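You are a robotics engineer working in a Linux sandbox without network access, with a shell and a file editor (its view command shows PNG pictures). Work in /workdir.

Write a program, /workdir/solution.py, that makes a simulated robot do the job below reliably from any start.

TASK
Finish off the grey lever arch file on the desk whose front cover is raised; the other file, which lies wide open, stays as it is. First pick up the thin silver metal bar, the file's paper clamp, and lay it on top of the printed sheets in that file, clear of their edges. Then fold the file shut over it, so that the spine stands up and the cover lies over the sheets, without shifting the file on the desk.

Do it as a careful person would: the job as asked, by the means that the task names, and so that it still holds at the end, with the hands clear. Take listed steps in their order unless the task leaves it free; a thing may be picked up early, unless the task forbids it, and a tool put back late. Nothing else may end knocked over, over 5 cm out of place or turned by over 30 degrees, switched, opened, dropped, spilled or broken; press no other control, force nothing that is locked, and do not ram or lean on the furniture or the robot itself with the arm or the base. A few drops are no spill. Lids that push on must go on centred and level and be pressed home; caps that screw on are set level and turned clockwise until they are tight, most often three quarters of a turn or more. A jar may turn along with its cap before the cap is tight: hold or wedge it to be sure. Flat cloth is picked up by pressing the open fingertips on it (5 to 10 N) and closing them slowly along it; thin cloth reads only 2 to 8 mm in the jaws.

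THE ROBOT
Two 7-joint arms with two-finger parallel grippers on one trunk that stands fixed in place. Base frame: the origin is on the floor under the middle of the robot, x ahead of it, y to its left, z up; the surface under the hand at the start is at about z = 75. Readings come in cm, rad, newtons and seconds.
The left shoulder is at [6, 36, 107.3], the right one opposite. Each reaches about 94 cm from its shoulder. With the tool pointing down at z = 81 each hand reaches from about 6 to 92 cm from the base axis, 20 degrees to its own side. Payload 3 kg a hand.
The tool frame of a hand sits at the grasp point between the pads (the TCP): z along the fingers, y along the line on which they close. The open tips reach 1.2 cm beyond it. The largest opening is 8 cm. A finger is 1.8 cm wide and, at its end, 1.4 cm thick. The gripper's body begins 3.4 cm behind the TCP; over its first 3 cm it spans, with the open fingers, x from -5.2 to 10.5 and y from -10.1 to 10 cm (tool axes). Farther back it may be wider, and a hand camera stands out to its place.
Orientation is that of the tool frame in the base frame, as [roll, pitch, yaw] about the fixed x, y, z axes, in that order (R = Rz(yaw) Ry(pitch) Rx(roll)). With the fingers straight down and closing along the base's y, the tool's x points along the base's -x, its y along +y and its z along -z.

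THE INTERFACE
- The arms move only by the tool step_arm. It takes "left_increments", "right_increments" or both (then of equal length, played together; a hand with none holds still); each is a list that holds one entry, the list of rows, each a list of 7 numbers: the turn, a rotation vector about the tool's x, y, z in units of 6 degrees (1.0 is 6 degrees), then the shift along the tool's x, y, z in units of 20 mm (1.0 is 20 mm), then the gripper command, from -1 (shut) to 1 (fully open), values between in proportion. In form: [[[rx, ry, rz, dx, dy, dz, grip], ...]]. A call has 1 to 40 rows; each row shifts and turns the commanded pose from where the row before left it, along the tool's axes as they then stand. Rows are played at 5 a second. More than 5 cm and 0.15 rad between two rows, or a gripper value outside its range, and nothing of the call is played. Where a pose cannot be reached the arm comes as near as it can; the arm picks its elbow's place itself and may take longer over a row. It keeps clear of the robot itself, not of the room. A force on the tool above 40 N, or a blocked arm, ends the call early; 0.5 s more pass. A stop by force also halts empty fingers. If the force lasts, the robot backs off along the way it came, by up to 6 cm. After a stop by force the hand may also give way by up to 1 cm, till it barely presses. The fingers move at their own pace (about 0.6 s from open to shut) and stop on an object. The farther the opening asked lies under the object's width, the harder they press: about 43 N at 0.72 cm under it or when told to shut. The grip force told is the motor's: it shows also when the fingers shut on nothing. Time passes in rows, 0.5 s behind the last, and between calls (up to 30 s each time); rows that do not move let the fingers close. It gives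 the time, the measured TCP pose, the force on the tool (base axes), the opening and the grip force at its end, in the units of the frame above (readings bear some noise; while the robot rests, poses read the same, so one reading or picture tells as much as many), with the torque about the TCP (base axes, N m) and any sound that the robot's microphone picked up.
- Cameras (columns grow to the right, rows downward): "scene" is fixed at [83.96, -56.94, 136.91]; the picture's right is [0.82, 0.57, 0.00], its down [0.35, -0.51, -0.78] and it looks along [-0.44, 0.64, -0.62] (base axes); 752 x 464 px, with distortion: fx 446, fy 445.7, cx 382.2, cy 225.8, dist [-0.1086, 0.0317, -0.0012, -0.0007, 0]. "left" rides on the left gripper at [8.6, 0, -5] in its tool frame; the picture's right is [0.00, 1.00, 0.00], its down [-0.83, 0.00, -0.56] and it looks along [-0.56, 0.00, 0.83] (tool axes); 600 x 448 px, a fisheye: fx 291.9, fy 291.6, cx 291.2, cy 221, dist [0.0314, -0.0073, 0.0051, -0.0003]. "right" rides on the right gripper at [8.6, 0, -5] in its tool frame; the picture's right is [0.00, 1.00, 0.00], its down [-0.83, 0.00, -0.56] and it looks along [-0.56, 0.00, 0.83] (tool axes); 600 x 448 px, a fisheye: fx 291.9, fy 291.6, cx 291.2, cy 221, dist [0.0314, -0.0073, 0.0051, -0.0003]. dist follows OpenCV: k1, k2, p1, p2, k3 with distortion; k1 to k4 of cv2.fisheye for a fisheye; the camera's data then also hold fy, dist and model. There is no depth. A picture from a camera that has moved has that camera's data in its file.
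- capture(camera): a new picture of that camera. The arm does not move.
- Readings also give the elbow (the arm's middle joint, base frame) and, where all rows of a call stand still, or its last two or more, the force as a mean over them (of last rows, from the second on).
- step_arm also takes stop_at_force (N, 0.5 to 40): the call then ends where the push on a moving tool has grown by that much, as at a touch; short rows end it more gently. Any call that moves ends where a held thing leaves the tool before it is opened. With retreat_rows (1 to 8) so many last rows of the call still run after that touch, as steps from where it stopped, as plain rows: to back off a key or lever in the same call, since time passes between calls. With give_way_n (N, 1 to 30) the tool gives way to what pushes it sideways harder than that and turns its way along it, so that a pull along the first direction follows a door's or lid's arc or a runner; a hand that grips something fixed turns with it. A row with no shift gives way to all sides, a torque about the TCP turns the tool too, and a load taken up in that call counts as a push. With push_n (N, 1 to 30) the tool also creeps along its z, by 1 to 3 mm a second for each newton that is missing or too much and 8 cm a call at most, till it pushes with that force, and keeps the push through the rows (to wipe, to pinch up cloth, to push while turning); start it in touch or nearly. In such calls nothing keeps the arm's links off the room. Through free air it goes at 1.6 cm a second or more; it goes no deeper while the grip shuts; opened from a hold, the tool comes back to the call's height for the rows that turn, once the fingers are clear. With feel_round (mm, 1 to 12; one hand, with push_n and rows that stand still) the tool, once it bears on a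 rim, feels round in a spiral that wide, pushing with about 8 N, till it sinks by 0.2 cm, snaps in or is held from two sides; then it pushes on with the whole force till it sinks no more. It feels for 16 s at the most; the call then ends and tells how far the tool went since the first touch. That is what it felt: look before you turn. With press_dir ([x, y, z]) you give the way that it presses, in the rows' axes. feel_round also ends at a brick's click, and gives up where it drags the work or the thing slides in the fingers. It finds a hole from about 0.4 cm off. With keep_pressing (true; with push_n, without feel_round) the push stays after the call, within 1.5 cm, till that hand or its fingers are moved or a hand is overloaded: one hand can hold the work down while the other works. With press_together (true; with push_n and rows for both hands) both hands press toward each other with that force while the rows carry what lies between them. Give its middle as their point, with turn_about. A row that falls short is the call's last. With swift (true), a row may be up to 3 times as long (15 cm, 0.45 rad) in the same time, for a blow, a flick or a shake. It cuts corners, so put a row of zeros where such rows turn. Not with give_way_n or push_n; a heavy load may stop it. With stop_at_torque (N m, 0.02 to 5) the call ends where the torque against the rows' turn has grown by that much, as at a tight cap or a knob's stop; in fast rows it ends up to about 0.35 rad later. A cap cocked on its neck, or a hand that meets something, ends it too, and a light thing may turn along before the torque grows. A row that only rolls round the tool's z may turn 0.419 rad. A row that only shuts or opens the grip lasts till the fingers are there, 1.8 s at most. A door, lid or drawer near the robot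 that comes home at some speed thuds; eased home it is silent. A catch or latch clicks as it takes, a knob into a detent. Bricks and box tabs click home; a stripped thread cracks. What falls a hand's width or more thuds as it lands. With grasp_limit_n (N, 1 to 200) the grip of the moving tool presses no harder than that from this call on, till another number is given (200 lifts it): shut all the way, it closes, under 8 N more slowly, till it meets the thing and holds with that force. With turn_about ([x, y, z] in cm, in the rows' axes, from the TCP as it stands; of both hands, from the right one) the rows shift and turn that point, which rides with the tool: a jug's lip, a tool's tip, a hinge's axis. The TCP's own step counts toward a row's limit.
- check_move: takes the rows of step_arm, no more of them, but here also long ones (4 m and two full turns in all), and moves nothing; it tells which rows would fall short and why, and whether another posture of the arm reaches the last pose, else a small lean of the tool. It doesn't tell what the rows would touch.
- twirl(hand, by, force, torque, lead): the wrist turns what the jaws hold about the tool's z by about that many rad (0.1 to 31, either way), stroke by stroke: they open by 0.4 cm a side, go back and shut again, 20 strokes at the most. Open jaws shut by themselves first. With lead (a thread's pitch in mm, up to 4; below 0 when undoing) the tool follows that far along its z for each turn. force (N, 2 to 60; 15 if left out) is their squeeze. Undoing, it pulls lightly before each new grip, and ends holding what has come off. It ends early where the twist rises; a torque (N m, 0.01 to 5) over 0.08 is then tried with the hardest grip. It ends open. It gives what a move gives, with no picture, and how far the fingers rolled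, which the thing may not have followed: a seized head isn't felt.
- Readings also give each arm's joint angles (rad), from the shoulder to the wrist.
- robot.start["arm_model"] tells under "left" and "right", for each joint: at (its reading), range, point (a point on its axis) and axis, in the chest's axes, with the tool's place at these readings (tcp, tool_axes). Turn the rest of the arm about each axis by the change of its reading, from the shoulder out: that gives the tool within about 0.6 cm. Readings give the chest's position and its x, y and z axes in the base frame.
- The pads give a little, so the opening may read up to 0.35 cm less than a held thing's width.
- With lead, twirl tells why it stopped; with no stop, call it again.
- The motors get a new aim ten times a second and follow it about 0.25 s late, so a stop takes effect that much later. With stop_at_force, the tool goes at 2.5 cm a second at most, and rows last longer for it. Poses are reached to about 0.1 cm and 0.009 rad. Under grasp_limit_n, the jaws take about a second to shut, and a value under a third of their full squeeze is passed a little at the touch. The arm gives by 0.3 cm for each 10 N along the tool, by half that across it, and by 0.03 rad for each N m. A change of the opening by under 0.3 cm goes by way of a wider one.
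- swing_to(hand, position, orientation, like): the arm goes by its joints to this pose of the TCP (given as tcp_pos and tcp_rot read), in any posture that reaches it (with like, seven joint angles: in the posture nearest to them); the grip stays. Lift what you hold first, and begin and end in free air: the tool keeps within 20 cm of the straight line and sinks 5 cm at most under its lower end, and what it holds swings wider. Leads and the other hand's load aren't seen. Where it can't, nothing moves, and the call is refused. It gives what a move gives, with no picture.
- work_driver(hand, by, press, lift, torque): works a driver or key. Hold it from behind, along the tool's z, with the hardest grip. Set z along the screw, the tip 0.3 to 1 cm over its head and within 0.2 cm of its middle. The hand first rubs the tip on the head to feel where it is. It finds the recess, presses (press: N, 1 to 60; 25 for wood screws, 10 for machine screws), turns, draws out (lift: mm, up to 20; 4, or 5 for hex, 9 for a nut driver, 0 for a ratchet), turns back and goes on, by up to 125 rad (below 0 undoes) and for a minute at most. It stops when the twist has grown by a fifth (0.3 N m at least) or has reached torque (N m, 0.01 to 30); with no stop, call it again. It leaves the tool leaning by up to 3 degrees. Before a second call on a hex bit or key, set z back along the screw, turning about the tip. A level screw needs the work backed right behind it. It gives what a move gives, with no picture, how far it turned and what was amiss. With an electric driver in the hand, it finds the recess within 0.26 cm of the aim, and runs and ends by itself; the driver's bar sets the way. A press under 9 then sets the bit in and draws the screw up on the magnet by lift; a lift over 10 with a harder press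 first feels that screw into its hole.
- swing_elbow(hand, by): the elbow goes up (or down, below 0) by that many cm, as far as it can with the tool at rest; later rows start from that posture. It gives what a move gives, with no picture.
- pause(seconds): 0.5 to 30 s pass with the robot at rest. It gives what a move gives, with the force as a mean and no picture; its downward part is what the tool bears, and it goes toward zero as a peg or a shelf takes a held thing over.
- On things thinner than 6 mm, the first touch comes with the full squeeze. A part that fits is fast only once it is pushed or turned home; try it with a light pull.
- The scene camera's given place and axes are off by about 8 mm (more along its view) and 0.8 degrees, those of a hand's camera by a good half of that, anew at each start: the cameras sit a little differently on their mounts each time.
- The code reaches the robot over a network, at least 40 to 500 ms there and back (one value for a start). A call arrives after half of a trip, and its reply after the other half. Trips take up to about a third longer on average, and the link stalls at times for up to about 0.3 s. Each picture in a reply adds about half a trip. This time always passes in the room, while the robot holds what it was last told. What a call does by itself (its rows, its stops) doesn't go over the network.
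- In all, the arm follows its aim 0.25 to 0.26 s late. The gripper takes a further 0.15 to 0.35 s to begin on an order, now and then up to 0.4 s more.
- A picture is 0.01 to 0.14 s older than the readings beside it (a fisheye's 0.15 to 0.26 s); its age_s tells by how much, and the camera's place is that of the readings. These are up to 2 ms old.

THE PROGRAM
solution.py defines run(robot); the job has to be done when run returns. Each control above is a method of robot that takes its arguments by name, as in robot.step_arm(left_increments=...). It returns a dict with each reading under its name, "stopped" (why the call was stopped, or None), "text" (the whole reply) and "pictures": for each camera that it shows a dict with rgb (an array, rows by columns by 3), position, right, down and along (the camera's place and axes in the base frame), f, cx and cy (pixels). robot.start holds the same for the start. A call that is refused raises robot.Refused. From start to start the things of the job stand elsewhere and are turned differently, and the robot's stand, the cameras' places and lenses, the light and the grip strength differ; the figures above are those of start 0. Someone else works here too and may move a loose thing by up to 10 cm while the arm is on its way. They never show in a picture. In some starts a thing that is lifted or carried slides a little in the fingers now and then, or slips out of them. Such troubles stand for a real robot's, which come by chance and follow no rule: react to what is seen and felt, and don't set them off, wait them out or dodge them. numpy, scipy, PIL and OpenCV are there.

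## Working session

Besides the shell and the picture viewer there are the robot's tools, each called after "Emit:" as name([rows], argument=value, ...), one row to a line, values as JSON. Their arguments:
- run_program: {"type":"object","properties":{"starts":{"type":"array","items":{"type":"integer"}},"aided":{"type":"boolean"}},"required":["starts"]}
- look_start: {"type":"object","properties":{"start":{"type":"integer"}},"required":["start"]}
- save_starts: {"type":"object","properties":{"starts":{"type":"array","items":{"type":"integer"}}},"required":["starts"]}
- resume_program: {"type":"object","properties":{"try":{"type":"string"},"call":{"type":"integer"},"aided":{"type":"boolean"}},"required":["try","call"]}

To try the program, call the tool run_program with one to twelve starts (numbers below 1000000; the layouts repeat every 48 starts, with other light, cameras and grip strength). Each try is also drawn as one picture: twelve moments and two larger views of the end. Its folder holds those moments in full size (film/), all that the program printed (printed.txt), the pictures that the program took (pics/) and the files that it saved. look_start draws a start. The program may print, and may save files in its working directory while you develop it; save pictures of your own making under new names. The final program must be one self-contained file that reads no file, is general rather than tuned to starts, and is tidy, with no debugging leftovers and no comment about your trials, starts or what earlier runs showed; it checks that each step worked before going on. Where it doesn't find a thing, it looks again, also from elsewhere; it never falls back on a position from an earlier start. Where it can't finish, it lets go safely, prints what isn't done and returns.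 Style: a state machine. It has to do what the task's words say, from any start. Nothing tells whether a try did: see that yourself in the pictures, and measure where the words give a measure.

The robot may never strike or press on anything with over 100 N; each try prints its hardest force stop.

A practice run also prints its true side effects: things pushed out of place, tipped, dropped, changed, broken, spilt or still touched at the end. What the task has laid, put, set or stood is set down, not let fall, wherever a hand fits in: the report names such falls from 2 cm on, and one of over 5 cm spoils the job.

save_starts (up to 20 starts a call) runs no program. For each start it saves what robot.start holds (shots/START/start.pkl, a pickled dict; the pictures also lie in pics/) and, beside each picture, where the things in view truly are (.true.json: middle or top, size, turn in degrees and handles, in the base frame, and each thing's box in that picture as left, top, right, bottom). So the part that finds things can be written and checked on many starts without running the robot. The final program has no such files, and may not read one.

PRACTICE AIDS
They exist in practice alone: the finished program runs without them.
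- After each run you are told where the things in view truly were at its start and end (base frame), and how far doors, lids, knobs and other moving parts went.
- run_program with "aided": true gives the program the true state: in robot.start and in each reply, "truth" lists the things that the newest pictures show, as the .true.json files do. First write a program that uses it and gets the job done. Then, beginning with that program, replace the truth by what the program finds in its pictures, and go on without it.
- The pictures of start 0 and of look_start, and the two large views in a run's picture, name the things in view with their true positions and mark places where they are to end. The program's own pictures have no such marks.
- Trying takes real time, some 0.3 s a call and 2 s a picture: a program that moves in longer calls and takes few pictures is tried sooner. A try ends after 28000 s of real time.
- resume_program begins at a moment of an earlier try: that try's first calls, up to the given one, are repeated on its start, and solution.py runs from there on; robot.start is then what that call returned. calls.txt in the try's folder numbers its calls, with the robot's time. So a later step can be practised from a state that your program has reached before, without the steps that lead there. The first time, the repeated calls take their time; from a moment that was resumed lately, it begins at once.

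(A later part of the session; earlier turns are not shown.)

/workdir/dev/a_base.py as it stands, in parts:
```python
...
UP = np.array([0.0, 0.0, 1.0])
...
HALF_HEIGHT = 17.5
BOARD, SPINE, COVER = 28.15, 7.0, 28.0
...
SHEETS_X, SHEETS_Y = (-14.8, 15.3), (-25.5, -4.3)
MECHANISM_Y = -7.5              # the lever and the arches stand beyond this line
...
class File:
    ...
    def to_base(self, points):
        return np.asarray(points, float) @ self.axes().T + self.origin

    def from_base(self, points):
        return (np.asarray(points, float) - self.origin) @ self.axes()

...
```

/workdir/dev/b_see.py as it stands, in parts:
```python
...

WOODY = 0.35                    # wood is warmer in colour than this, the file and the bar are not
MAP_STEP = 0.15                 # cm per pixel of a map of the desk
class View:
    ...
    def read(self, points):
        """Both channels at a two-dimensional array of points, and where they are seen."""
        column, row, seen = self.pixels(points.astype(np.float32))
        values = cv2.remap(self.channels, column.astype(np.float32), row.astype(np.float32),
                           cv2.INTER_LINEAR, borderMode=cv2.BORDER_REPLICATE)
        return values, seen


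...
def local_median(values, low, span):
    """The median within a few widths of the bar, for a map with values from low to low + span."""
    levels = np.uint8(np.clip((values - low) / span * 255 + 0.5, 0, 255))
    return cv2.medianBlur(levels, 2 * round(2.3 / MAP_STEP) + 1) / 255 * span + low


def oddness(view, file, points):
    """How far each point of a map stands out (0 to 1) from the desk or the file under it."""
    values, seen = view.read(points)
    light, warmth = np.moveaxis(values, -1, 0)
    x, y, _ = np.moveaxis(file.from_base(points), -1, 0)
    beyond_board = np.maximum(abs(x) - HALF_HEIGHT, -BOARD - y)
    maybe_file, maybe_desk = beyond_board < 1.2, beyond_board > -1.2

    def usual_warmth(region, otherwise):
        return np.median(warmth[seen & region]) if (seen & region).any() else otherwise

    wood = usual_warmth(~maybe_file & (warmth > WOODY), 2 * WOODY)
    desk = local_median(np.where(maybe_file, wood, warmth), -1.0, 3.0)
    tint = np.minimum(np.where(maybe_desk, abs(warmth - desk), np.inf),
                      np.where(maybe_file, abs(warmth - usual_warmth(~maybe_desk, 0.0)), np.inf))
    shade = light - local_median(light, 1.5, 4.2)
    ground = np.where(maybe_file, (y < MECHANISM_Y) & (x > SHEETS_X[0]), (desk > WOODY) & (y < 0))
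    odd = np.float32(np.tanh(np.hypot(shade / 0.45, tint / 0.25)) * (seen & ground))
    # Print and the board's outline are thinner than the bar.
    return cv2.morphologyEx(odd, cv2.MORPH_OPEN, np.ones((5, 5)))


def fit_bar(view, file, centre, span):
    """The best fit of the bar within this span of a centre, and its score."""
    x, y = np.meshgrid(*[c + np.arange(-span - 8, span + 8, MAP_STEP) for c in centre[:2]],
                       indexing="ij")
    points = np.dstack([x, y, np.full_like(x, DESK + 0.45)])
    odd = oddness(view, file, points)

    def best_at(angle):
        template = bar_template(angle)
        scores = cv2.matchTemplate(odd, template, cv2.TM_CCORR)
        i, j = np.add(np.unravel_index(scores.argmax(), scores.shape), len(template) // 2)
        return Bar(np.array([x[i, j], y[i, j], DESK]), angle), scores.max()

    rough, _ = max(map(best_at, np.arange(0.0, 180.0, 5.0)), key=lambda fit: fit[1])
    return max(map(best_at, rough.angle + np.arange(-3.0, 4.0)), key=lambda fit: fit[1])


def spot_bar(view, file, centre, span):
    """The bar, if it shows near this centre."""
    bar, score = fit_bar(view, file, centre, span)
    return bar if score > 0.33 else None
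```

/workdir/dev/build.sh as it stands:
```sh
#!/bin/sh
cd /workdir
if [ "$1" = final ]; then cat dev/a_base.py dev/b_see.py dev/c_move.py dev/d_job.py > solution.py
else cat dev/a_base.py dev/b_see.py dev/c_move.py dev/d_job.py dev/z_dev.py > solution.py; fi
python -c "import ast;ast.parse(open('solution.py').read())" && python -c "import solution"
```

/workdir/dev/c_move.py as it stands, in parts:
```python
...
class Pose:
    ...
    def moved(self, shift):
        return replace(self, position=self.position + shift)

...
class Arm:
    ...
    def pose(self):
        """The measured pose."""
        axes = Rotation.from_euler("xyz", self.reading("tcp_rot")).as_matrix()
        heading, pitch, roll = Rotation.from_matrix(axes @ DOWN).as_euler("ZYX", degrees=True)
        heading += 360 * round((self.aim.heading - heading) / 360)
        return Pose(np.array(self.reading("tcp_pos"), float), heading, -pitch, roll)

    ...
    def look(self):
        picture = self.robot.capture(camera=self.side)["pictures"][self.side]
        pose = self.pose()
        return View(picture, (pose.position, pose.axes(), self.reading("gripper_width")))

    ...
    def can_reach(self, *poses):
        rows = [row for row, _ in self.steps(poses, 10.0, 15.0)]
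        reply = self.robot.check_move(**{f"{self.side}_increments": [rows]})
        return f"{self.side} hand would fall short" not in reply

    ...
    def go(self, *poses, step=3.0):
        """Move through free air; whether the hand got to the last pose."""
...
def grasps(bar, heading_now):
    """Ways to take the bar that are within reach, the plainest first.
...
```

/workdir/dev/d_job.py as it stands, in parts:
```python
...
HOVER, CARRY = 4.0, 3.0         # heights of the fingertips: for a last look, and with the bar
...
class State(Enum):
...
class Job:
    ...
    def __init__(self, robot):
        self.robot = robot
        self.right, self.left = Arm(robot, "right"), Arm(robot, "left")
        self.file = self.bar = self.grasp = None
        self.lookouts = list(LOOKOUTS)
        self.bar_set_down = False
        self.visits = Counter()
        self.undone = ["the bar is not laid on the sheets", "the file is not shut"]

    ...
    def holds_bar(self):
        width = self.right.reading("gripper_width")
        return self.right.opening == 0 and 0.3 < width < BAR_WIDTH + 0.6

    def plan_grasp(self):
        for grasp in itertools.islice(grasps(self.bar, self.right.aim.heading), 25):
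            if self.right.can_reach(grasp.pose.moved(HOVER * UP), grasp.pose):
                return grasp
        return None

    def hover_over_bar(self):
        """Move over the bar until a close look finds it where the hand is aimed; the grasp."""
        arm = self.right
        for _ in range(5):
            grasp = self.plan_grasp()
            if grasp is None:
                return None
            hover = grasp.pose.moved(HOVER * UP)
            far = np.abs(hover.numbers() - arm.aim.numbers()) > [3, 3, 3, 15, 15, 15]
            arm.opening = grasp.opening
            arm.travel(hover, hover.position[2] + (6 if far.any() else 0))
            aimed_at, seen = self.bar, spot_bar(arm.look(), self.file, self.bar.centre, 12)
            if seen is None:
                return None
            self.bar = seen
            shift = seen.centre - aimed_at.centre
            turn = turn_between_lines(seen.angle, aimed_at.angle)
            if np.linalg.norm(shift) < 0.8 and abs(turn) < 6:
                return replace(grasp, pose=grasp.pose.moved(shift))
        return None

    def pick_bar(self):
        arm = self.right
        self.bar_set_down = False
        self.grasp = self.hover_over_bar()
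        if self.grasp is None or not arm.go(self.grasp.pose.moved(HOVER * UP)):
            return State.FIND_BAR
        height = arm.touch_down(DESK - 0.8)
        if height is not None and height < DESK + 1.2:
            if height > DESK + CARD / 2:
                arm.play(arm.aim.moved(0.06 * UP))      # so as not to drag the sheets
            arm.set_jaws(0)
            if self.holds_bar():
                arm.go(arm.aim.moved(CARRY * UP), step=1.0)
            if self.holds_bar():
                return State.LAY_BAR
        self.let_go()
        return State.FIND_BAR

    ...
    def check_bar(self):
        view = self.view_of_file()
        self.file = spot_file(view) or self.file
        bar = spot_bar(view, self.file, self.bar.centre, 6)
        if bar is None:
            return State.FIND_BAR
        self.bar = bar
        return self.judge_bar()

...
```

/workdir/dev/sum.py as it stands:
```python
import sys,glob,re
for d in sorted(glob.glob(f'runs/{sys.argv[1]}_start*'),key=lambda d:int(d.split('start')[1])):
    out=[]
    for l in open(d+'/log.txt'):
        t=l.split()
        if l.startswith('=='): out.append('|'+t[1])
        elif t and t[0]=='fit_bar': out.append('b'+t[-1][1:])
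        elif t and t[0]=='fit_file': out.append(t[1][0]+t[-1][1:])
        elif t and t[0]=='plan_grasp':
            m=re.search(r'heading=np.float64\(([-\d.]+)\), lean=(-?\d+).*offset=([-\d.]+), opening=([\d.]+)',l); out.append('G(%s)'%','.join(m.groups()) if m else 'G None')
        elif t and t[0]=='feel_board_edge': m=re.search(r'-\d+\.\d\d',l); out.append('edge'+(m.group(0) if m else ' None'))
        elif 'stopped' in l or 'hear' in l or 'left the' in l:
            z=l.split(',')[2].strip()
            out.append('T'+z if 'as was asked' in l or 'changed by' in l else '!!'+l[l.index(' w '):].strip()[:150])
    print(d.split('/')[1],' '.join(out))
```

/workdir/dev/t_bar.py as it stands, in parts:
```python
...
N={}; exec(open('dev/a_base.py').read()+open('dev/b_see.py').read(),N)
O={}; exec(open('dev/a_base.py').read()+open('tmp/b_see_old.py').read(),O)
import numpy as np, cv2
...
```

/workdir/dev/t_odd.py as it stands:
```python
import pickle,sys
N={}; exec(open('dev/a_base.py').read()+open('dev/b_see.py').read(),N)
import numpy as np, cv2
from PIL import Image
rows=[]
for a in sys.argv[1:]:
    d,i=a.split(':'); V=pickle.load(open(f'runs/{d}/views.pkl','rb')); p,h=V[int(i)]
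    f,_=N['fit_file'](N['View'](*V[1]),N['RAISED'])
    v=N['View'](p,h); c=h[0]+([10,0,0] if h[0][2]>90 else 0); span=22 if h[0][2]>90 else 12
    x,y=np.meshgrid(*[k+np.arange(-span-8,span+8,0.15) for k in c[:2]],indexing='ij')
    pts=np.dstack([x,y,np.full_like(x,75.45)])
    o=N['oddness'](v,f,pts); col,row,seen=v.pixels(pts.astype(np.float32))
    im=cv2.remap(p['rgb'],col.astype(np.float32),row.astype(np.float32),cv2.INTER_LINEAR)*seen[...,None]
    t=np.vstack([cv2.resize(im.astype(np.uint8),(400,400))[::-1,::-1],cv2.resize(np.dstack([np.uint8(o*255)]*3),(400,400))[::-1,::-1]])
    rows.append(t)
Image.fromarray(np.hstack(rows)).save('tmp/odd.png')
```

```bash
cd /workdir && sed -n 1,34p runs/018_start70/log.txt | cut -c1-190; python dev/sum.py 018 | cut -c1-300 | sed 's/|lower_cover.*edge/ edge/'
```

```text
== find_file t 0.0
       l [43.95, 47.93, 111.01, -0.03, -0.0, 0.03] err [-0.05, -0.07, 0.01, -0.03, -0.0, 0.03] w 8.0 f [0.2, 0.3, 0.0]  
       r [49.96, -23.73, 105.96, -0.03, -0.0, 0.03] err [-0.04, 0.27, -0.04, -0.03, -0.0, 0.03] w 8.01 f [-0.6, -0.3, -0.2]  
   fit_file raised [69.95 23.95] -10.75 score 0.35
   fit_file raised [70.8 21.2] 0.5 score 0.60
       r [64.05, -0.92, 103.05, -0.03, -0.0, 0.03] err [0.06, -0.06, 0.05, -0.03, -0.0, 0.03] w 8.01 f [0.2, 0.4, 0.3]  
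   fit_file raised [71.3  21.15] -0.25 score 0.55
== find_bar t 11.4
       r [64.04, -0.93, 103.05, -0.03, -0.0, 0.03] err [0.05, -0.07, 0.05, -0.03, -0.0, 0.03] w 8.01 f [0.3, -0.1, 0.2]  
       r [49.79, -23.92, 105.95, -0.03, -0.0, 0.03] err [-0.21, 0.08, -0.05, -0.03, -0.0, 0.03] w 8.01 f [-0.3, -0.2, 0.1]  
   fit_bar [ 67.2 -26.4] 86.0 score 0.74
== pick_bar t 17.7
   plan_grasp Grasp(pose=Pose(position=array([ 67.2, -26.4,  76.2]), heading=np.float64(86.0), lean=0, roll=0.0), offset=0.0, opening=4.4)
       r [67.01, -26.33, 80.23, 86.03, -0.29, -0.09] err [-0.19, 0.07, 0.03, 0.03, -0.29, -0.09] w 4.4 f [0.2, -0.2, -0.6]  
   fit_bar [ 66.25 -33.5 ] 81.0 score 0.31
== find_bar t 23.3
       r [67.01, -26.33, 80.25, 86.03, -0.29, -0.09] err [-0.19, 0.07, 0.05, 0.03, -0.29, -0.09] w 7.99 f [-0.0, -0.2, -0.4]  
       r [61.17, -26.41, 94.96, 0.09, 0.17, 0.02] err [-0.03, -0.04, -0.04, 0.09, 0.17, 0.02] w 7.99 f [-0.1, -0.2, 0.2]  
   fit_bar [ 67.2  -26.25] 86.0 score 0.78
== pick_bar t 30.3
   plan_grasp Grasp(pose=Pose(position=array([ 67.2 , -26.25,  76.2 ]), heading=np.float64(86.0), lean=0, roll=0.0), offset=0.0, opening=4.4)
       r [67.19, -26.29, 80.06, 86.09, -0.29, -0.09] err [-0.01, -0.04, -0.14, 0.09, -0.29, -0.09] w 4.42 f [0.3, 0.2, -0.2]  
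   fit_bar [ 66.25 -33.8 ] 81.0 score 0.30
== find_bar t 35.9
       r [67.19, -26.28, 80.08, 86.09, -0.23, -0.09] err [-0.01, -0.03, -0.12, 0.09, -0.23, -0.09] w 7.97 f [0.2, 0.0, 0.0]  
       r [61.22, -26.24, 95.25, -0.03, -0.17, 0.09] err [0.02, -0.02, 0.25, -0.03, -0.17, 0.09] w 7.97 f [-0.1, -0.1, 0.0]  
   fit_bar [ 67.2  -26.25] 86.0 score 0.78
== pick_bar t 43.0
   plan_grasp Grasp(pose=Pose(position=array([ 67.2 , -26.25,  76.2 ]), heading=np.float64(86.0), lean=0, roll=0.0), offset=0.0, opening=4.4)
       r [66.96, -26.16, 80.46, 86.09, -0.0, -0.21] err [-0.24, 0.09, 0.26, 0.09, -0.0, -0.21] w 4.38 f [0.3, -0.0, -0.7]  
   fit_bar [ 66.4 -33.5] 84.0 score 0.33
   plan_grasp Grasp(pose=Pose(position=array([ 66.4, -33.5,  76.2]), heading=np.float64(84.0), lean=0, roll=0.0), offset=0.0, opening=4.4)
       r [66.38, -33.3, 80.4, 84.03, -0.0, -0.09] err [-0.02, 0.2, 0.2, 0.03, -0.0, -0.09] w 4.38 f [-0.0, 0.0, -0.3]  
   fit_bar [ 65.15 -33.4 ] 47.0 score 0.15
018_start70 |find_file r.35 r.60 r.55 |find_bar b.74 |pick_bar G(86.0,0,0.0,4.4) b.31 |find_bar b.78 |pick_bar G(86.0,0,0.0,4.4) b.30 |find_bar b.78 |pick_bar G(86.0,0,0.0,4.4) b.33 G(84.0,0,0.0,4.4) b.15 |find_bar b.78 |pick_bar G(86.0,0,0.0,4.4) b.32 |find_bar b.79 |pick_bar G(86.0,0,0.0,4.4) b.32
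018_start103 |find_file r.60 r.57 |find_bar b.75 |pick_bar G(-36.0,0,0.0,4.4) b.70 T76.25 |lay_bar T76.63 |check_bar r.63 b.49  edge-27.99 |check_shut T78.86
018_start156 |find_file r.64 r.58 |find_bar b.75 |pick_bar G(80.0,0,0.0,4.4) b.72 G(51.0,0,0.0,4.4) b.53 T76.23 |lay_bar T76.66 |check_bar r.59 b.51  edge-28.02 |check_shut T78.86
018_start200 |find_file r.45 r.60 |find_bar b.62 |pick_bar G(43.0,0,0.0,4.4) b.72 T76.22 |lay_bar T76.64 |check_bar r.64 b.44  edge-27.70 |check_shut T78.75
018_start265 |find_file r.61 r.59 |find_bar b.66 |pick_bar G(-13.0,10,0.0,4.4) b.65 T76.38 |lay_bar T76.79 |check_bar r.64 b.48  edge-28.46 |check_shut T78.79
018_start323 |find_file r.63 r.57 |find_bar b.25 b.75 |pick_bar G(96.0,10,0.0,4.4) b.73 T76.37 |lay_bar T76.77 |check_bar r.63 b.55  edge-27.73 |check_shut T78.87
018_start341 |find_file r.59 r.55 |find_bar b.18 b.69 |pick_bar G(146.0,-40,0.0,6.4) b.67 T76.52 |lay_bar T77.37 |check_bar r.63 b.56  edge-27.84 |check_shut T78.71
018_start400 |find_file r.66 r.57 |find_bar b.34 |pick_bar G(36.0,0,0.0,4.4) b.67 T76.22 |lay_bar !!w 0.0 f [-0.2, 1.1, -0.1] stopped in row 15 (right hand): the held thing left the tool; the commanded pose is now the measured one |find_bar b.77 |pick_bar G(7.0,0,0.0,4.4) b.68 G(8.0,0,0.0,4.4) b.67 
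```

```bash
cd /workdir && python dev/t_odd.py 018_start70:4 017_start22:3 017_start21:3 018_start156:4
```

```text
(no output)
```

View /workdir/tmp/odd.png

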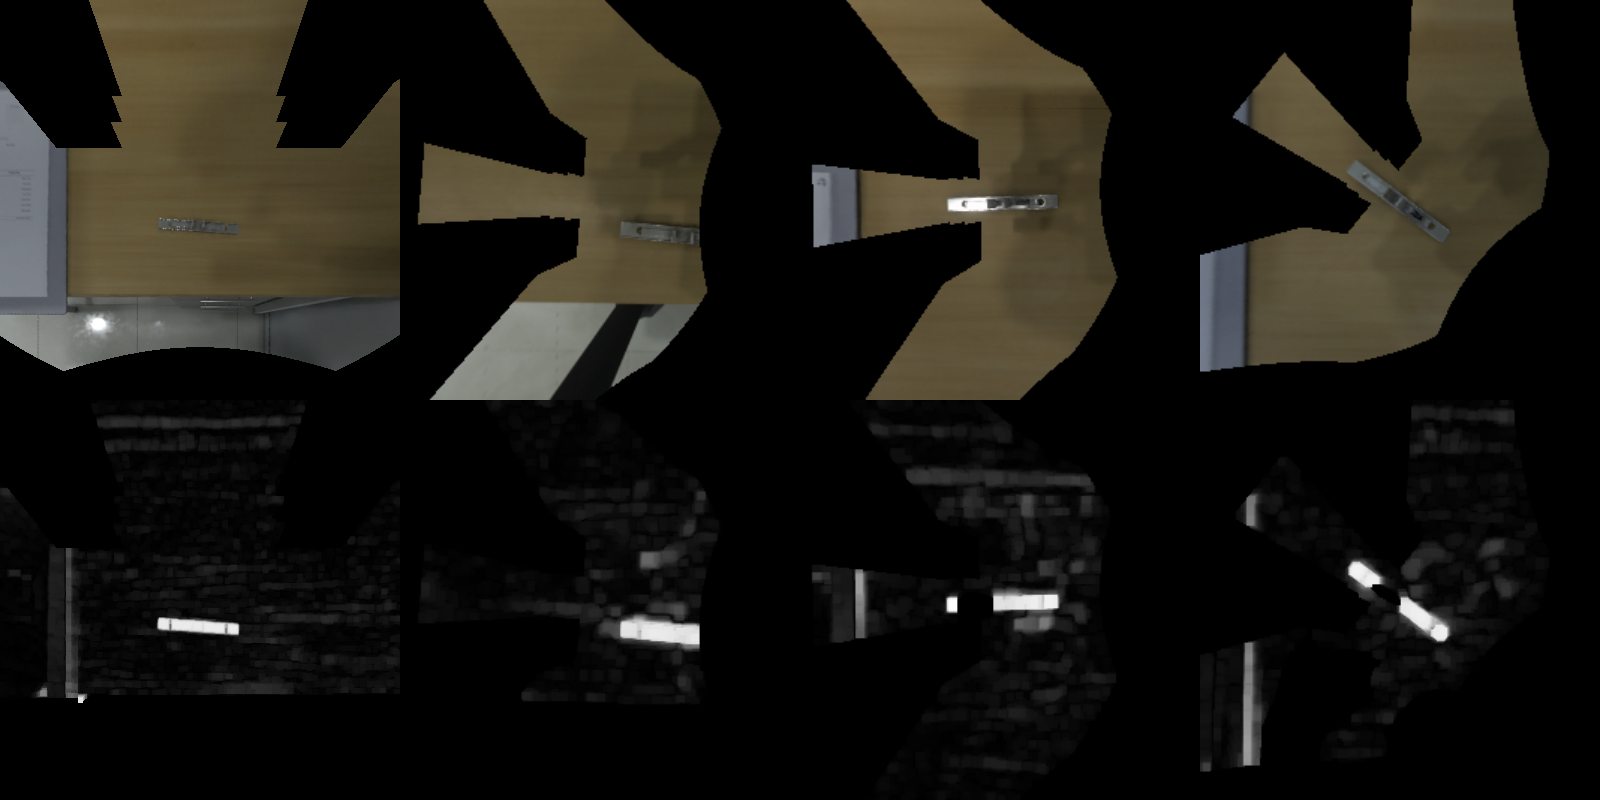

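```bash
cd /workdir && python dev/t_odd.py 018_start70:5 && cp tmp/odd.png tmp/odd_a.png && python - <<'EOF'
s=open('/workdir/dev/b_see.py').read()
a='''    desk = local_median(np.where(maybe_file, wood, warmth), -1.0, 3.0)
'''
b='''    desk = local_median(np.where(seen & ~maybe_file, warmth, wood), -1.0, 3.0)
'''
assert a in s
s=s.replace(a,b)
a='''    shade = light - local_median(light, 1.5, 4.2)
'''
b='''    shade = light - local_median(filled(light, seen), 1.5, 4.2)
'''
assert a in s
s=s.replace(a,b)
a='''def oddness(view, file, points):'''
b='''def filled(values, seen):
    """The map with what is hidden, by the fingers above all, replaced by the mean around it."""
    weight, total = (cv2.GaussianBlur(np.float32(layer), (0, 0), 2.5 / MAP_STEP)
                     for layer in (seen, values * seen))
    return np.where(seen, values, total / np.maximum(weight, 1e-6))


def oddness(view, file, points):'''
s=s.replace(a,b)
open('/workdir/dev/b_see.py','w').write(s)
EOF
python dev/t_odd.py 018_start70:5 017_start21:3 018_start156:4 && python -c "
from PIL import Image; import numpy as np
Image.fromarray(np.hstack([np.array(Image.open('tmp/odd_a.png')),np.array(Image.open('tmp/odd.png'))])).resize((1200,600)).save('tmp/odd.png')"
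```

```text
(no output)
```

View /workdir/tmp/odd.png

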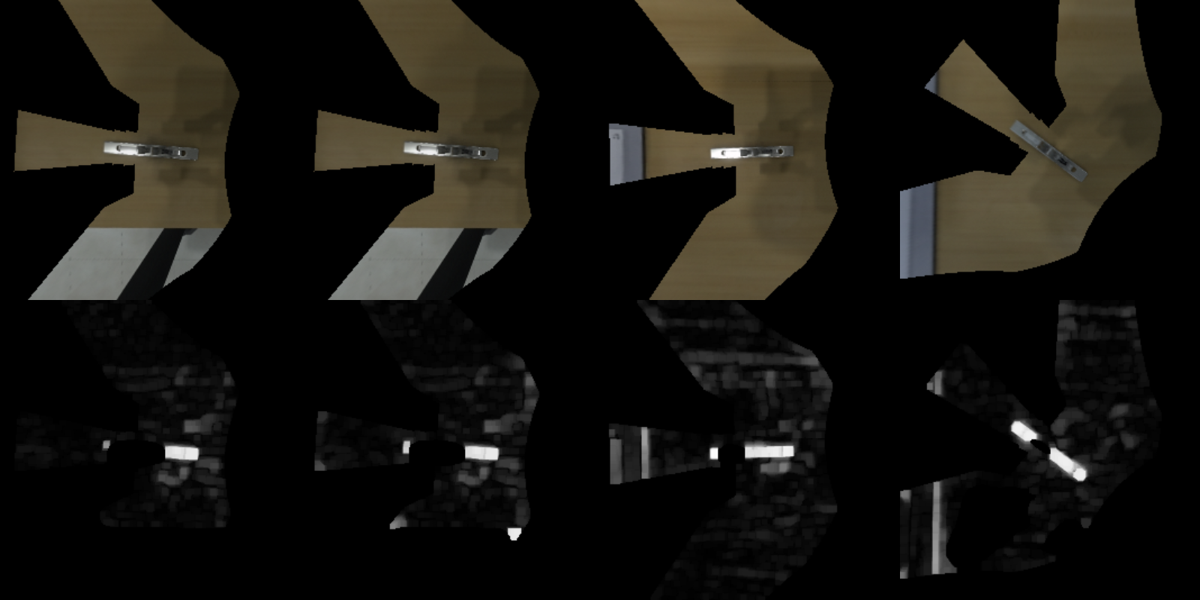

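```bash
cd /workdir && cat > dev/t_warm.py <<'EOF'
import pickle,sys,glob
N={}; exec(open('dev/a_base.py').read()+open('dev/b_see.py').read(),N)
import numpy as np, cv2
np.set_printoptions(precision=2,suppress=True,linewidth=200)
V=pickle.load(open('runs/018_start70/views.pkl','rb'))
v=N['View'](*V[5])
for name,x in (('beside',69.0),('on bar',67.2),('beside',65.4),('floor',52.0)):
    pts=np.array([[[x,y,75.45] for y in np.arange(-36,-14,2.0)]])
    val,seen=v.read(pts); print(name,val[0,:,1],seen[0].astype(int))
# spread of the wood's and the floor's warmth in the first look of every run
lo=[]
for d in sorted(glob.glob('runs/01[1-8]_start*/views.pkl')):
    V=pickle.load(open(d,'rb')); v=N['View'](*V[0]); f,_=N['fit_file'](N['View'](*V[1]),N['RAISED'])
    def w(xs,ys):
        X,Y=np.meshgrid(xs,ys); val,seen=v.read(f.to_base(np.dstack([X,Y,0*X]))); return val[...,1][seen]
    wood=w(np.arange(-12,14,.3),np.arange(-50,-30,.3)); floor=w(np.arange(-26,-19,.3),np.arange(-50,-30,.3)); sheet=w(np.arange(-10,10,.3),np.arange(-27,-20,.3))
    if len(floor) and len(sheet): lo.append([np.median(wood),np.percentile(wood,10),np.median(floor),np.percentile(floor,90),np.median(sheet)])
lo=np.array(lo); print(len(lo)); print(lo.min(0)); print(lo.mean(0)); print(lo.max(0))
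EOF
python dev/t_warm.py
```

```text
beside [0.44 0.44 0.44 0.44 0.39 0.37 0.38 0.42 0.42 0.41 0.39] [1 1 1 1 1 1 1 1 1 1 1]
on bar [0.46 0.47 0.04 0.03 0.05 0.08 0.   0.06 0.31 0.38 0.38] [1 1 1 1 1 1 1 1 1 1 1]
beside [0.45 0.43 0.41 0.4  0.35 0.33 0.31 0.33 0.35 0.36 0.37] [1 1 1 1 1 1 1 1 1 1 1]
floor [ 0.06  0.    0.02  0.01 -0.01 -0.02  0.02  0.03  0.02  0.01  0.02] [0 0 1 1 1 1 1 1 1 1 1]
30
[ 0.41  0.37 -0.05 -0.04 -0.15]
[ 0.5   0.47  0.04  0.05 -0.06]
[0.61 0.58 0.14 0.15 0.04]
```

```bash
cd /workdir && python - <<'EOF'
s=open('dev/b_see.py').read()
s=s.replace("WOODY = 0.35                    # wood is warmer in colour than this, the file and the bar are not",
"WOODY = 0.25                    # wood is warmer in colour than this, the file and the bar are not")
a='''    ground = np.where(maybe_file, (y < MECHANISM_Y) & (x > SHEETS_X[0]), (desk > WOODY) & (y < 0))
'''
b='''    ground = np.where(maybe_file, (y < MECHANISM_Y) & (x > SHEETS_X[0]),
                      (desk > wood - WOODY) & (y < 0))
'''
assert a in s
s=s.replace(a,b)
open('dev/b_see.py','w').write(s)
t=s.replace("local_median(filled(light, seen), 1.5, 4.2)","local_median(light, 1.5, 4.2)")
open('tmp/b_see_old.py','w').write(t)
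EOF
cat > dev/t_bar2.py <<'EOF'
import pickle,sys,glob
import numpy as np, cv2
from multiprocessing import Pool
VS=[]
for p in ('dev/b_see.py','tmp/b_see_old.py'):
    N={}; exec(open('dev/a_base.py').read()+open(p).read(),N); VS.append(N)
def work(d):
    V=pickle.load(open(d+'/views.pkl','rb')); out=[]
    f,_=VS[0]['fit_file'](VS[0]['View'](*V[1]),VS[0]['RAISED'])
    for i,(p,h) in enumerate(V[2:min(len(V)-1,9)],2):
        c=h[0]+([10,0,0] if h[0][2]>90 else 0); span=22 if h[0][2]>90 else 12
        r=[]
        for N in VS:
            v=N['View'](p,h); a,sa=N['fit_bar'](v,f,c,span); odd=N['oddness']
            def masked(view,file,points):
                o=odd(view,file,points); q=points-a.centre; u=N['direction'](a.angle); w=N['direction'](a.angle+90)
                return o*~((abs(q@u)<10)&(abs(q@w)<2))
            N['oddness']=masked; _,s2=N['fit_bar'](v,f,c,span); N['oddness']=odd
            r+=[sa,s2,*f.from_base(a.centre)[:2]]
        out.append((d.split('/')[1]+f':{i}',h[0][2],*r))
    return out
ds=[d for a in sys.argv[1:] for d in sorted(glob.glob(f'runs/{a}*'))]
cv2.setNumThreads(1)
R=[r for o in Pool(4).map(work,ds) for r in o]
A=np.array([r[1:] for r in R]); np.set_printoptions(precision=2,suppress=True,linewidth=170)
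for name,m in (('hover',A[:,0]<90),('on sheets',(A[:,0]>90)&(A[:,4]>-26)&(A[:,1]>0.33)),('high',(A[:,0]>90)&(A[:,4]<-26))):
    print(name,m.sum())
    for k in (1,5): print('   true lowest',np.sort(A[m,k])[:9],'false highest',np.sort(A[m,k+1])[::-1][:4])
print([r[0] for r in R if r[1]<90 and r[2]<0.5]); print([(r[0],round(r[3],2)) for r in R if r[3]>0.25])
EOF
python dev/t_bar2.py 011 012 013 017 018
```

```text
hover 75
   true lowest [0.18 0.38 0.44 0.46 0.51 0.55 0.57 0.6  0.6 ] false highest [0.42 0.39 0.27 0.26]
   true lowest [0.18 0.37 0.44 0.46 0.51 0.58 0.61 0.61 0.62] false highest [0.42 0.39 0.28 0.25]
on sheets 46
   true lowest [0.42 0.46 0.46 0.46 0.48 0.48 0.48 0.48 0.48] false highest [0.54 0.54 0.53 0.5 ]
   true lowest [0.42 0.46 0.46 0.46 0.48 0.48 0.48 0.48 0.48] false highest [0.54 0.54 0.53 0.5 ]
high 49
   true lowest [0.2  0.41 0.43 0.54 0.63 0.63 0.64 0.64 0.65] false highest [0.37 0.33 0.32 0.32]
   true lowest [0.2  0.41 0.43 0.54 0.63 0.63 0.64 0.64 0.65] false highest [0.37 0.33 0.32 0.32]
['011_start5:4', '012_start10:3', '013_start15:4', '017_start29:4']
[('011_start1:7', np.float32(0.45)), ('011_start2:4', np.float32(0.46)), ('011_start23:4', np.float32(0.27)), ('011_start23:5', np.float32(0.45)), ('011_start3:5', np.float32(0.31)), ('012_start10:2', np.float32(0.27)), ('012_start10:6', np.float32(0.5)), ('012_start11:2', np.float32(0.26)), ('012_start11:4', np.float32(0.42)), ('012_start12:6', np.float32(0.41)), ('012_start4:4', np.float32(0.42)), ('012_start6:6', np.float32(0.46)), ('012_start7:6', np.float32(0.3)), ('012_start8:4', np.float32(0.47)), ('012_start9:5', np.float32(0.48)), ('013_start13:5', np.float32(0.48)), ('013_start14:4', np.float32(0.54)), ('013_start15:7', np.float32(0.41)), ('013_start16:4', np.float32(0.27)), ('013_start16:6',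 np.float32(0.49)), ('013_start17:5', np.float32(0.54)), ('013_start18:4', np.float32(0.46)), ('013_start19:5', np.float32(0.48)), ('013_start20:2', np.float32(0.25)), ('013_start20:4', np.float32(0.47)), ('013_start25:2', np.float32(0.25)), ('013_start25:5', np.float32(0.31)), ('013_start35:5', np.float32(0.45)), ('017_start21:4', np.float32(0.48)), ('017_start22:2', np.float32(0.32)), ('017_start22:6', np.float32(0.47)), ('017_start24:2', np.float32(0.25)), ('017_start24:3', np.float32(0.42)), ('017_start24:4', np.float32(0.46)), ('017_start26:2', np.float32(0.26)), ('017_start26:4', np.float32(0.5)), ('017_start27:2', np.float32(0.32)), ('017_start27:4', np.float32(0.53)), ('017_start28:2', np.float32(0.33)), ('017_start28:5', np.float32(0.31)), ('017_start29:2', np.float32(0.26)), ('017_start29:5', np.float32(0.31)), ('017_start29:7', np.float32(0.45)), ('017_start30:4', np.float32(0.5)), ('017_start31:4', np.float32(0.46)), ('017_start33:2', np.float32(0.25)), ('017_start33:5', np.float32(0.47)), ('018_start103:4', np.float32(0.43)), ('018_start156:5', np.float32(0.43)), ('018_start200:4', np.float32(0.44)), ('018_start265:4', np.float32(0.48)), ('018_start323:5', np.float32(0.48)), ('018_start341:5', np.float32(0.41)), ('018_start400:4', np.float32(0.27)), ('018_start400:6', np.float32(0.26)), ('018_start400:7', np.float32(0.39)), ('018_start400:8', np.float32(0.39)), ('018_start70:2', np.float32(0.37))]
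```

```bash
cd /workdir && python dev/t_odd.py 013_start14:4 018_start70:2 017_start24:3 018_start400:7 && python -c "
from PIL import Image
Image.open('tmp/odd.png').resize((1200,600)).save('tmp/odd.png')"
```

```text
(no output)
```

View /workdir/tmp/odd.png

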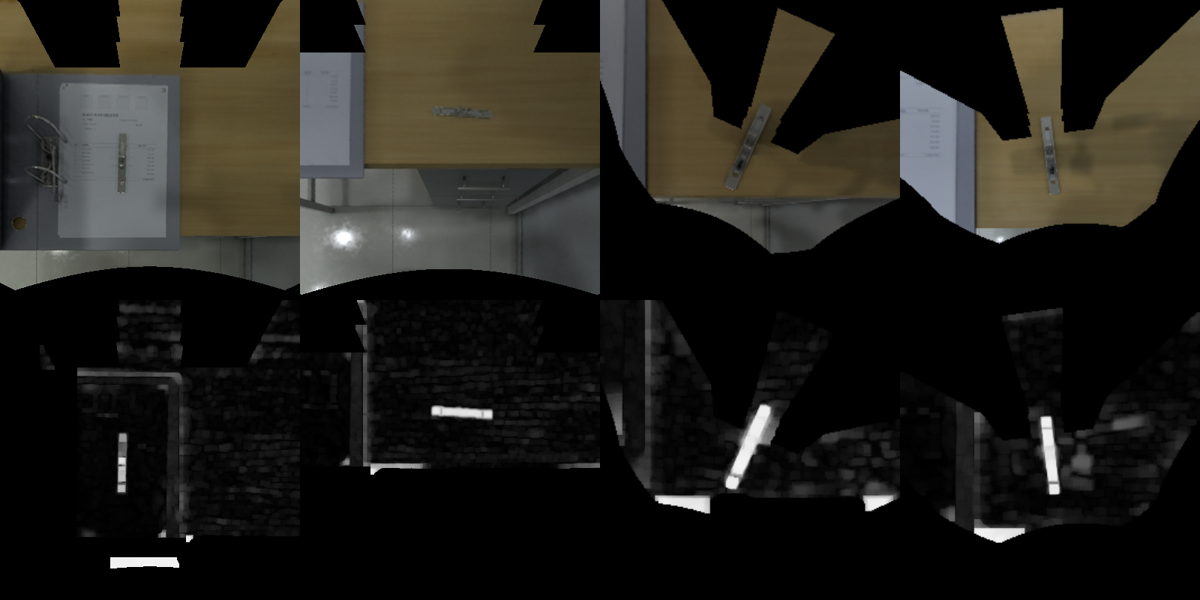

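```bash
cd /workdir && python - <<'EOF'
s=open('dev/b_see.py').read()
a=s[s.index("def oddness"):s.index("def fit_bar")]
b='''def oddness(view, file, points):
    """How far each point of a map stands out (0 to 1) from the desk or the file under it."""
    values, seen = view.read(points)
    light, warmth = filled(values[..., 0], seen), filled(values[..., 1], seen)
    x, y, _ = np.moveaxis(file.from_base(points), -1, 0)
    beyond_board = np.maximum(abs(x) - HALF_HEIGHT, -BOARD - y)
    maybe_file, maybe_desk = beyond_board < 1.2, beyond_board > -1.2

    def usual_warmth(region, otherwise):
        return np.median(warmth[seen & region]) if (seen & region).any() else otherwise

    wood = usual_warmth(~maybe_file & (warmth > WOODY), 2 * WOODY)
    desk = local_median(np.where(maybe_file, wood, warmth), -1.0, 3.0)
    tint = np.minimum(np.where(maybe_desk, abs(warmth - desk), np.inf),
                      np.where(maybe_file, abs(warmth - usual_warmth(~maybe_desk, 0.0)), np.inf))
    shade = light - local_median(light, 1.5, 4.2)
    on_desk = cv2.erode(np.uint8(desk > wood - WOODY), np.ones((7, 7))) & (y < 0)
    on_board = (y < MECHANISM_Y) & (x > SHEETS_X[0])
    searched = seen & np.where(maybe_file, on_board, on_desk)
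    odd = np.float32(np.tanh(np.hypot(shade / 0.45, tint / 0.25)) * searched)
    # Print and the board's outline are thinner than the bar.
    return cv2.morphologyEx(odd, cv2.MORPH_OPEN, np.ones((5, 5)))


'''
s=s.replace(a,b)
open('dev/b_see.py','w').write(s)
t=s.replace("filled(values[..., 0], seen), filled(values[..., 1], seen)","values[..., 0], values[..., 1]")
open('tmp/b_see_old.py','w').write(t)
EOF
sed -i 's/if r\[3\]>0.25\])/if r[3]>0.25][:12])/; s/round(r\[3\],2)/round(float(r[3]),2)/' dev/t_bar2.py; python dev/t_bar2.py 011 012 013 017 018
```

```text
hover 75
   true lowest [0.18 0.33 0.44 0.45 0.5  0.51 0.51 0.56 0.57] false highest [0.27 0.23 0.21 0.18]
   true lowest [0.18 0.33 0.41 0.44 0.46 0.52 0.58 0.6  0.6 ] false highest [0.28 0.18 0.18 0.17]
on sheets 46
   true lowest [0.42 0.44 0.45 0.45 0.46 0.46 0.46 0.47 0.48] false highest [0.26 0.24 0.23 0.22]
   true lowest [0.42 0.44 0.45 0.45 0.46 0.46 0.46 0.47 0.48] false highest [0.24 0.23 0.23 0.22]
high 49
   true lowest [0.2  0.41 0.43 0.54 0.63 0.63 0.64 0.64 0.65] false highest [0.23 0.22 0.22 0.21]
   true lowest [0.2  0.41 0.43 0.54 0.63 0.63 0.64 0.64 0.65] false highest [0.23 0.22 0.21 0.21]
['011_start5:4', '012_start10:3', '013_start15:4', '017_start29:4']
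[('011_start23:4', 0.27), ('018_start156:5', 0.26)]
```

```bash
cd /workdir && python - <<'EOF'
def sub(path, pairs):
    s=open(path).read()
    for a,b in pairs:
        assert a in s, a
        s=s.replace(a,b)
    open(path,'w').write(s)
s=open('dev/b_see.py').read()
sub('dev/b_see.py',[
(s[s.index("def filled"):s.index("def oddness")],''),
("light, warmth = filled(values[..., 0], seen), filled(values[..., 1], seen)","light, warmth = np.moveaxis(values, -1, 0)"),
('''def spot_bar(view, file, centre, span):
''','''def spot_bar(view, file, centre, span, least_score=0.33):
'''),
("return bar if score > 0.33 else None","return bar if score > least_score else None"),
])
sub('dev/d_job.py',[
('''        self.bar_set_down = False
        self.visits = Counter()''','''        self.failed_picks = 0
        self.bar_set_down = False
        self.visits = Counter()'''),
('''        for grasp in itertools.islice(grasps(self.bar, self.right.aim.heading), 25):
            if self.right.can_reach(grasp.pose.moved(HOVER * UP), grasp.pose):
                return grasp
        return None
''','''        """The plainest grasp that the arm can do; after every two failures, the next one."""
        arm = self.right
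        options = itertools.islice(grasps(self.bar, arm.aim.heading), 25)
        feasible = (grasp for grasp in options
                    if arm.can_reach(grasp.pose.moved(HOVER * UP), grasp.pose))
        first = list(itertools.islice(feasible, self.failed_picks // 2 + 1))
        return first[-1] if first else None
'''),
('''            if seen is None:
                return None
            self.bar = seen''','''            if seen is None:
                # Look from higher up first; if that has been done, go by that look.
                return grasp if self.failed_picks % 2 else None
            self.bar = seen'''),
('''        if self.grasp is None or not arm.go(self.grasp.pose.moved(HOVER * UP)):
            return State.FIND_BAR
        height''','''        self.failed_picks += 1
        if self.grasp is None or not arm.go(self.grasp.pose.moved(HOVER * UP)):
            return State.FIND_BAR
        height'''),
('''            if self.holds_bar():
                return State.LAY_BAR
''','''            if self.holds_bar():
                self.failed_picks = 0
                return State.LAY_BAR
'''),
('''        bar = spot_bar(view, self.file, self.bar.centre, 6)
''','''        # Silver shows faintly on paper, but here it is known where to look.
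        bar = spot_bar(view, self.file, self.bar.centre, 4, least_score=0.25)
'''),
])
EOF
cat > dev/t_empty.py <<'EOF'
import pickle,glob,numpy as np,cv2
from multiprocessing import Pool
N={}; exec(open('dev/a_base.py').read()+open('dev/b_see.py').read(),N)
def work(d):
    V=pickle.load(open(d,'rb')); v=N['View'](*V[1]); f,_=N['fit_file'](v,N['RAISED'])
    return N['fit_bar'](v,f,f.to_base([0,-17,0]),4)[1]
cv2.setNumThreads(1)
print('empty sheets, highest:',np.round(sorted(Pool(4).map(work,glob.glob('runs/01[1-8]_start*/views.pkl')))[-5:],2))
V=pickle.load(open('runs/018_start70/views.pkl','rb')); f,_=N['fit_file'](N['View'](*V[3]),N['RAISED'])
print(N['fit_bar'](N['View'](*V[5]),f,np.array([67.2,-26.4]),12))
EOF
python dev/t_empty.py; dev/build.sh; sed -n '/def pick_bar/,/def let_go/p' dev/d_job.py
```

```text
empty sheets, highest: [0.02 0.02 0.02 0.03 0.03]
(Bar(centre=array([ 67.  , -27.05,  75.  ]), angle=np.float64(86.0)), np.float32(0.4851506))
    def pick_bar(self):
        arm = self.right
        self.bar_set_down = False
        self.grasp = self.hover_over_bar()
        self.failed_picks += 1
        if self.grasp is None or not arm.go(self.grasp.pose.moved(HOVER * UP)):
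            return State.FIND_BAR
        height = arm.touch_down(DESK - 0.8)
        if height is not None and height < DESK + 1.2:
            if height > DESK + CARD / 2:
                arm.play(arm.aim.moved(0.06 * UP))      # so as not to drag the sheets
            arm.set_jaws(0)
            if self.holds_bar():
                arm.go(arm.aim.moved(CARRY * UP), step=1.0)
            if self.holds_bar():
                self.failed_picks = 0
                return State.LAY_BAR
        self.let_go()
        return State.FIND_BAR

    def let_go(self):
```

Emit:
save_starts(starts=[480,529,578,627,676,725,774,823,872,921,970,1019,1068,1117,1166,1215,1264,1313,1362,1411])

```text
shots/480: start.pkl, pics/000_scene.true.json, pics/000_right.true.json, pics/000_left.true.json
shots/529: start.pkl, pics/000_scene.true.json, pics/000_right.true.json, pics/000_left.true.json
shots/578: start.pkl, pics/000_scene.true.json, pics/000_right.true.json, pics/000_left.true.json
shots/627: start.pkl, pics/000_scene.true.json, pics/000_right.true.json, pics/000_left.true.json
shots/676: start.pkl, pics/000_scene.true.json, pics/000_right.true.json, pics/000_left.true.json
shots/725: start.pkl, pics/000_scene.true.json, pics/000_right.true.json, pics/000_left.true.json
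shots/774: start.pkl, pics/000_scene.true.json, pics/000_right.true.json, pics/000_left.true.json
shots/823: start.pkl, pics/000_scene.true.json, pics/000_right.true.json, pics/000_left.true.json
shots/872: start.pkl, pics/000_scene.true.json, pics/000_right.true.json, pics/000_left.true.json
shots/921: start.pkl, pics/000_scene.true.json, pics/000_right.true.json, pics/000_left.true.json
shots/970: start.pkl, pics/000_scene.true.json, pics/000_right.true.json, pics/000_left.true.json
shots/1019: start.pkl, pics/000_scene.true.json, pics/000_right.true.json, pics/000_left.true.json
shots/1068: start.pkl, pics/000_scene.true.json, pics/000_right.true.json, pics/000_left.true.json
shots/1117: start.pkl, pics/000_scene.true.json, pics/000_right.true.json, pics/000_left.true.json
shots/1166: start.pkl, pics/000_scene.true.json, pics/000_right.true.json, pics/000_left.true.json
shots/1215: start.pkl, pics/000_scene.true.json, pics/000_right.true.json, pics/000_left.true.json
shots/1264: start.pkl, pics/000_scene.true.json, pics/000_right.true.json, pics/000_left.true.json
shots/1313: start.pkl, pics/000_scene.true.json, pics/000_right.true.json, pics/000_left.true.json
shots/1362: start.pkl, pics/000_scene.true.json, pics/000_right.true.json, pics/000_left.true.json
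shots/1411: start.pkl, pics/000_scene.true.json, pics/000_right.true.json, pics/000_left.true.json
```

Emit:
save_starts(starts=[1460,1509,1558,1607,1656,1705,1754,1803,1852,1901,1950,1999,2048,2097,2146,2195,2400,2450,2500,2550])

```text
shots/1460: start.pkl, pics/000_scene.true.json, pics/000_right.true.json, pics/000_left.true.json
shots/1509: start.pkl, pics/000_scene.true.json, pics/000_right.true.json, pics/000_left.true.json
shots/1558: start.pkl, pics/000_scene.true.json, pics/000_right.true.json, pics/000_left.true.json
shots/1607: start.pkl, pics/000_scene.true.json, pics/000_right.true.json, pics/000_left.true.json
shots/1656: start.pkl, pics/000_scene.true.json, pics/000_right.true.json, pics/000_left.true.json
shots/1705: start.pkl, pics/000_scene.true.json, pics/000_right.true.json, pics/000_left.true.json
shots/1754: start.pkl, pics/000_scene.true.json, pics/000_right.true.json, pics/000_left.true.json
shots/1803: start.pkl, pics/000_scene.true.json, pics/000_right.true.json, pics/000_left.true.json
shots/1852: start.pkl, pics/000_scene.true.json, pics/000_right.true.json, pics/000_left.true.json
shots/1901: start.pkl, pics/000_scene.true.json, pics/000_right.true.json, pics/000_left.true.json
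shots/1950: start.pkl, pics/000_scene.true.json, pics/000_right.true.json, pics/000_left.true.json
shots/1999: start.pkl, pics/000_scene.true.json, pics/000_right.true.json, pics/000_left.true.json
shots/2048: start.pkl, pics/000_scene.true.json, pics/000_right.true.json, pics/000_left.true.json
shots/2097: start.pkl, pics/000_scene.true.json, pics/000_right.true.json, pics/000_left.true.json
shots/2146: start.pkl, pics/000_scene.true.json, pics/000_right.true.json, pics/000_left.true.json
shots/2195: start.pkl, pics/000_scene.true.json, pics/000_right.true.json, pics/000_left.true.json
shots/2400: start.pkl, pics/000_scene.true.json, pics/000_right.true.json, pics/000_left.true.json
shots/2450: start.pkl, pics/000_scene.true.json, pics/000_right.true.json, pics/000_left.true.json
shots/2500: start.pkl, pics/000_scene.true.json, pics/000_right.true.json, pics/000_left.true.json
shots/2550: start.pkl, pics/000_scene.true.json, pics/000_right.true.json, pics/000_left.true.json
```

```bash
cd /workdir && cat > dev/t_light.py <<'EOF'
import pickle,glob,json,numpy as np,cv2
from multiprocessing import Pool
from scipy.spatial.transform import Rotation
N={}; exec(open('dev/a_base.py').read()+open('dev/b_see.py').read(),N)
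def things(p):
    t=json.load(open(p)); return t if isinstance(t,list) else t.get('things',t)
def work(d):
    st=pickle.load(open(d+'/start.pkl','rb'))
    f,fs=N['fit_file'](N['View'](st['pictures']['scene']),N['RAISED'])
    R=Rotation.from_euler('xyz',st['right_tcp_rot']).as_matrix(); tcp=np.array(st['right_tcp_pos'])
    v=N['View'](st['pictures']['right'],(tcp,R,8.0))
    def w(xs,ys):
        X,Y=np.meshgrid(xs,ys); val,seen=v.read(f.to_base(np.dstack([X,Y,0*X]))); return val[seen]
    wood=w(np.arange(-11,14,.3),np.arange(-50,-32,.3)); floor=w(np.arange(-27,-21,.3),np.arange(-50,-32,.3)); sheet=w(np.arange(-10,10,.3),np.arange(-23,-17,.3))
    m=lambda a,k,q=50: np.percentile(a[:,k],q) if len(a) else np.nan
    b,bs=N['fit_bar'](v,f,tcp+[10,0,0],22)
    return int(d.split('/')[1]),fs,m(wood,1),m(wood,1,10),m(floor,1),m(sheet,1),m(wood,0),m(sheet,0),bs
cv2.setNumThreads(1)
A=np.array(Pool(4).map(work,glob.glob('shots/*'))); np.set_printoptions(precision=2,suppress=True,linewidth=170)
for k,n in enumerate('scene_file wood wood10 floor sheet woodlight sheetlight bar'.split(),1):
    o=np.argsort(A[:,k]); o=o[~np.isnan(A[o,k])]
    print(n,len(o),'low',A[o[:4],k],A[o[:4],0].astype(int),'high',A[o[-4:],k],A[o[-4:],0].astype(int))
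print(np.sort(A[:,8]))
EOF
python dev/t_light.py; python dev/t_odd.py 018_start70:5 017_start21:3 018_start156:4 && python -c "
from PIL import Image
Image.open('tmp/odd.png').resize((900,600)).save('tmp/odd.png')"
```

```text
scene_file 76 low [0.42 0.45 0.52 0.52] [ 627   30 1068 1264] high [0.66 0.66 0.67 0.67] [   9 1656    0 2500]
wood 76 low [0.39 0.39 0.4  0.4 ] [1999 1215 1607  921] high [0.59 0.6  0.6  0.61] [1558 2550   31   32]
wood10 76 low [0.35 0.36 0.36 0.37] [1215 1999   18 1607] high [0.56 0.57 0.57 0.58] [1558   31 2550   32]
floor 24 low [-0.08 -0.02 -0.02  0.01] [ 676 1754 1803   10] high [0.1  0.11 0.13 0.14] [1656   27 1558 2550]
sheet 76 low [-0.15 -0.15 -0.14 -0.14] [1607 1215 1999  676] high [0.02 0.03 0.03 0.04] [1558 2550   32   31]
woodlight 76 low [4.08 4.14 4.21 4.21] [  11    1   25 1852] high [4.58 4.59 4.6  4.61] [1656 1950    0   15]
sheetlight 76 low [4.59 4.63 4.66 4.67] [  11    1 2500 1852] high [5.03 5.09 5.1  5.15] [   0   15 1705 1950]
bar 76 low [0.06 0.07 0.08 0.14] [   3 1852   28    5] high [0.78 0.79 0.79 0.8 ] [1558 2400   21 2146]
[0.06 0.07 0.08 0.14 0.15 0.15 0.23 0.29 0.3  0.32 0.47 0.48 0.49 0.51 0.56 0.56 0.62 0.63 0.65 0.67 0.67 0.67 0.68 0.69 0.69 0.69 0.69 0.69 0.69 0.7  0.7  0.7  0.71
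 0.71 0.71 0.71 0.71 0.71 0.71 0.72 0.72 0.72 0.72 0.72 0.72 0.72 0.73 0.73 0.73 0.73 0.73 0.73 0.74 0.74 0.74 0.74 0.74 0.74 0.74 0.74 0.75 0.75 0.75 0.75 0.75 0.76
 0.76 0.76 0.77 0.77 0.77 0.77 0.78 0.79 0.79 0.8 ]
```

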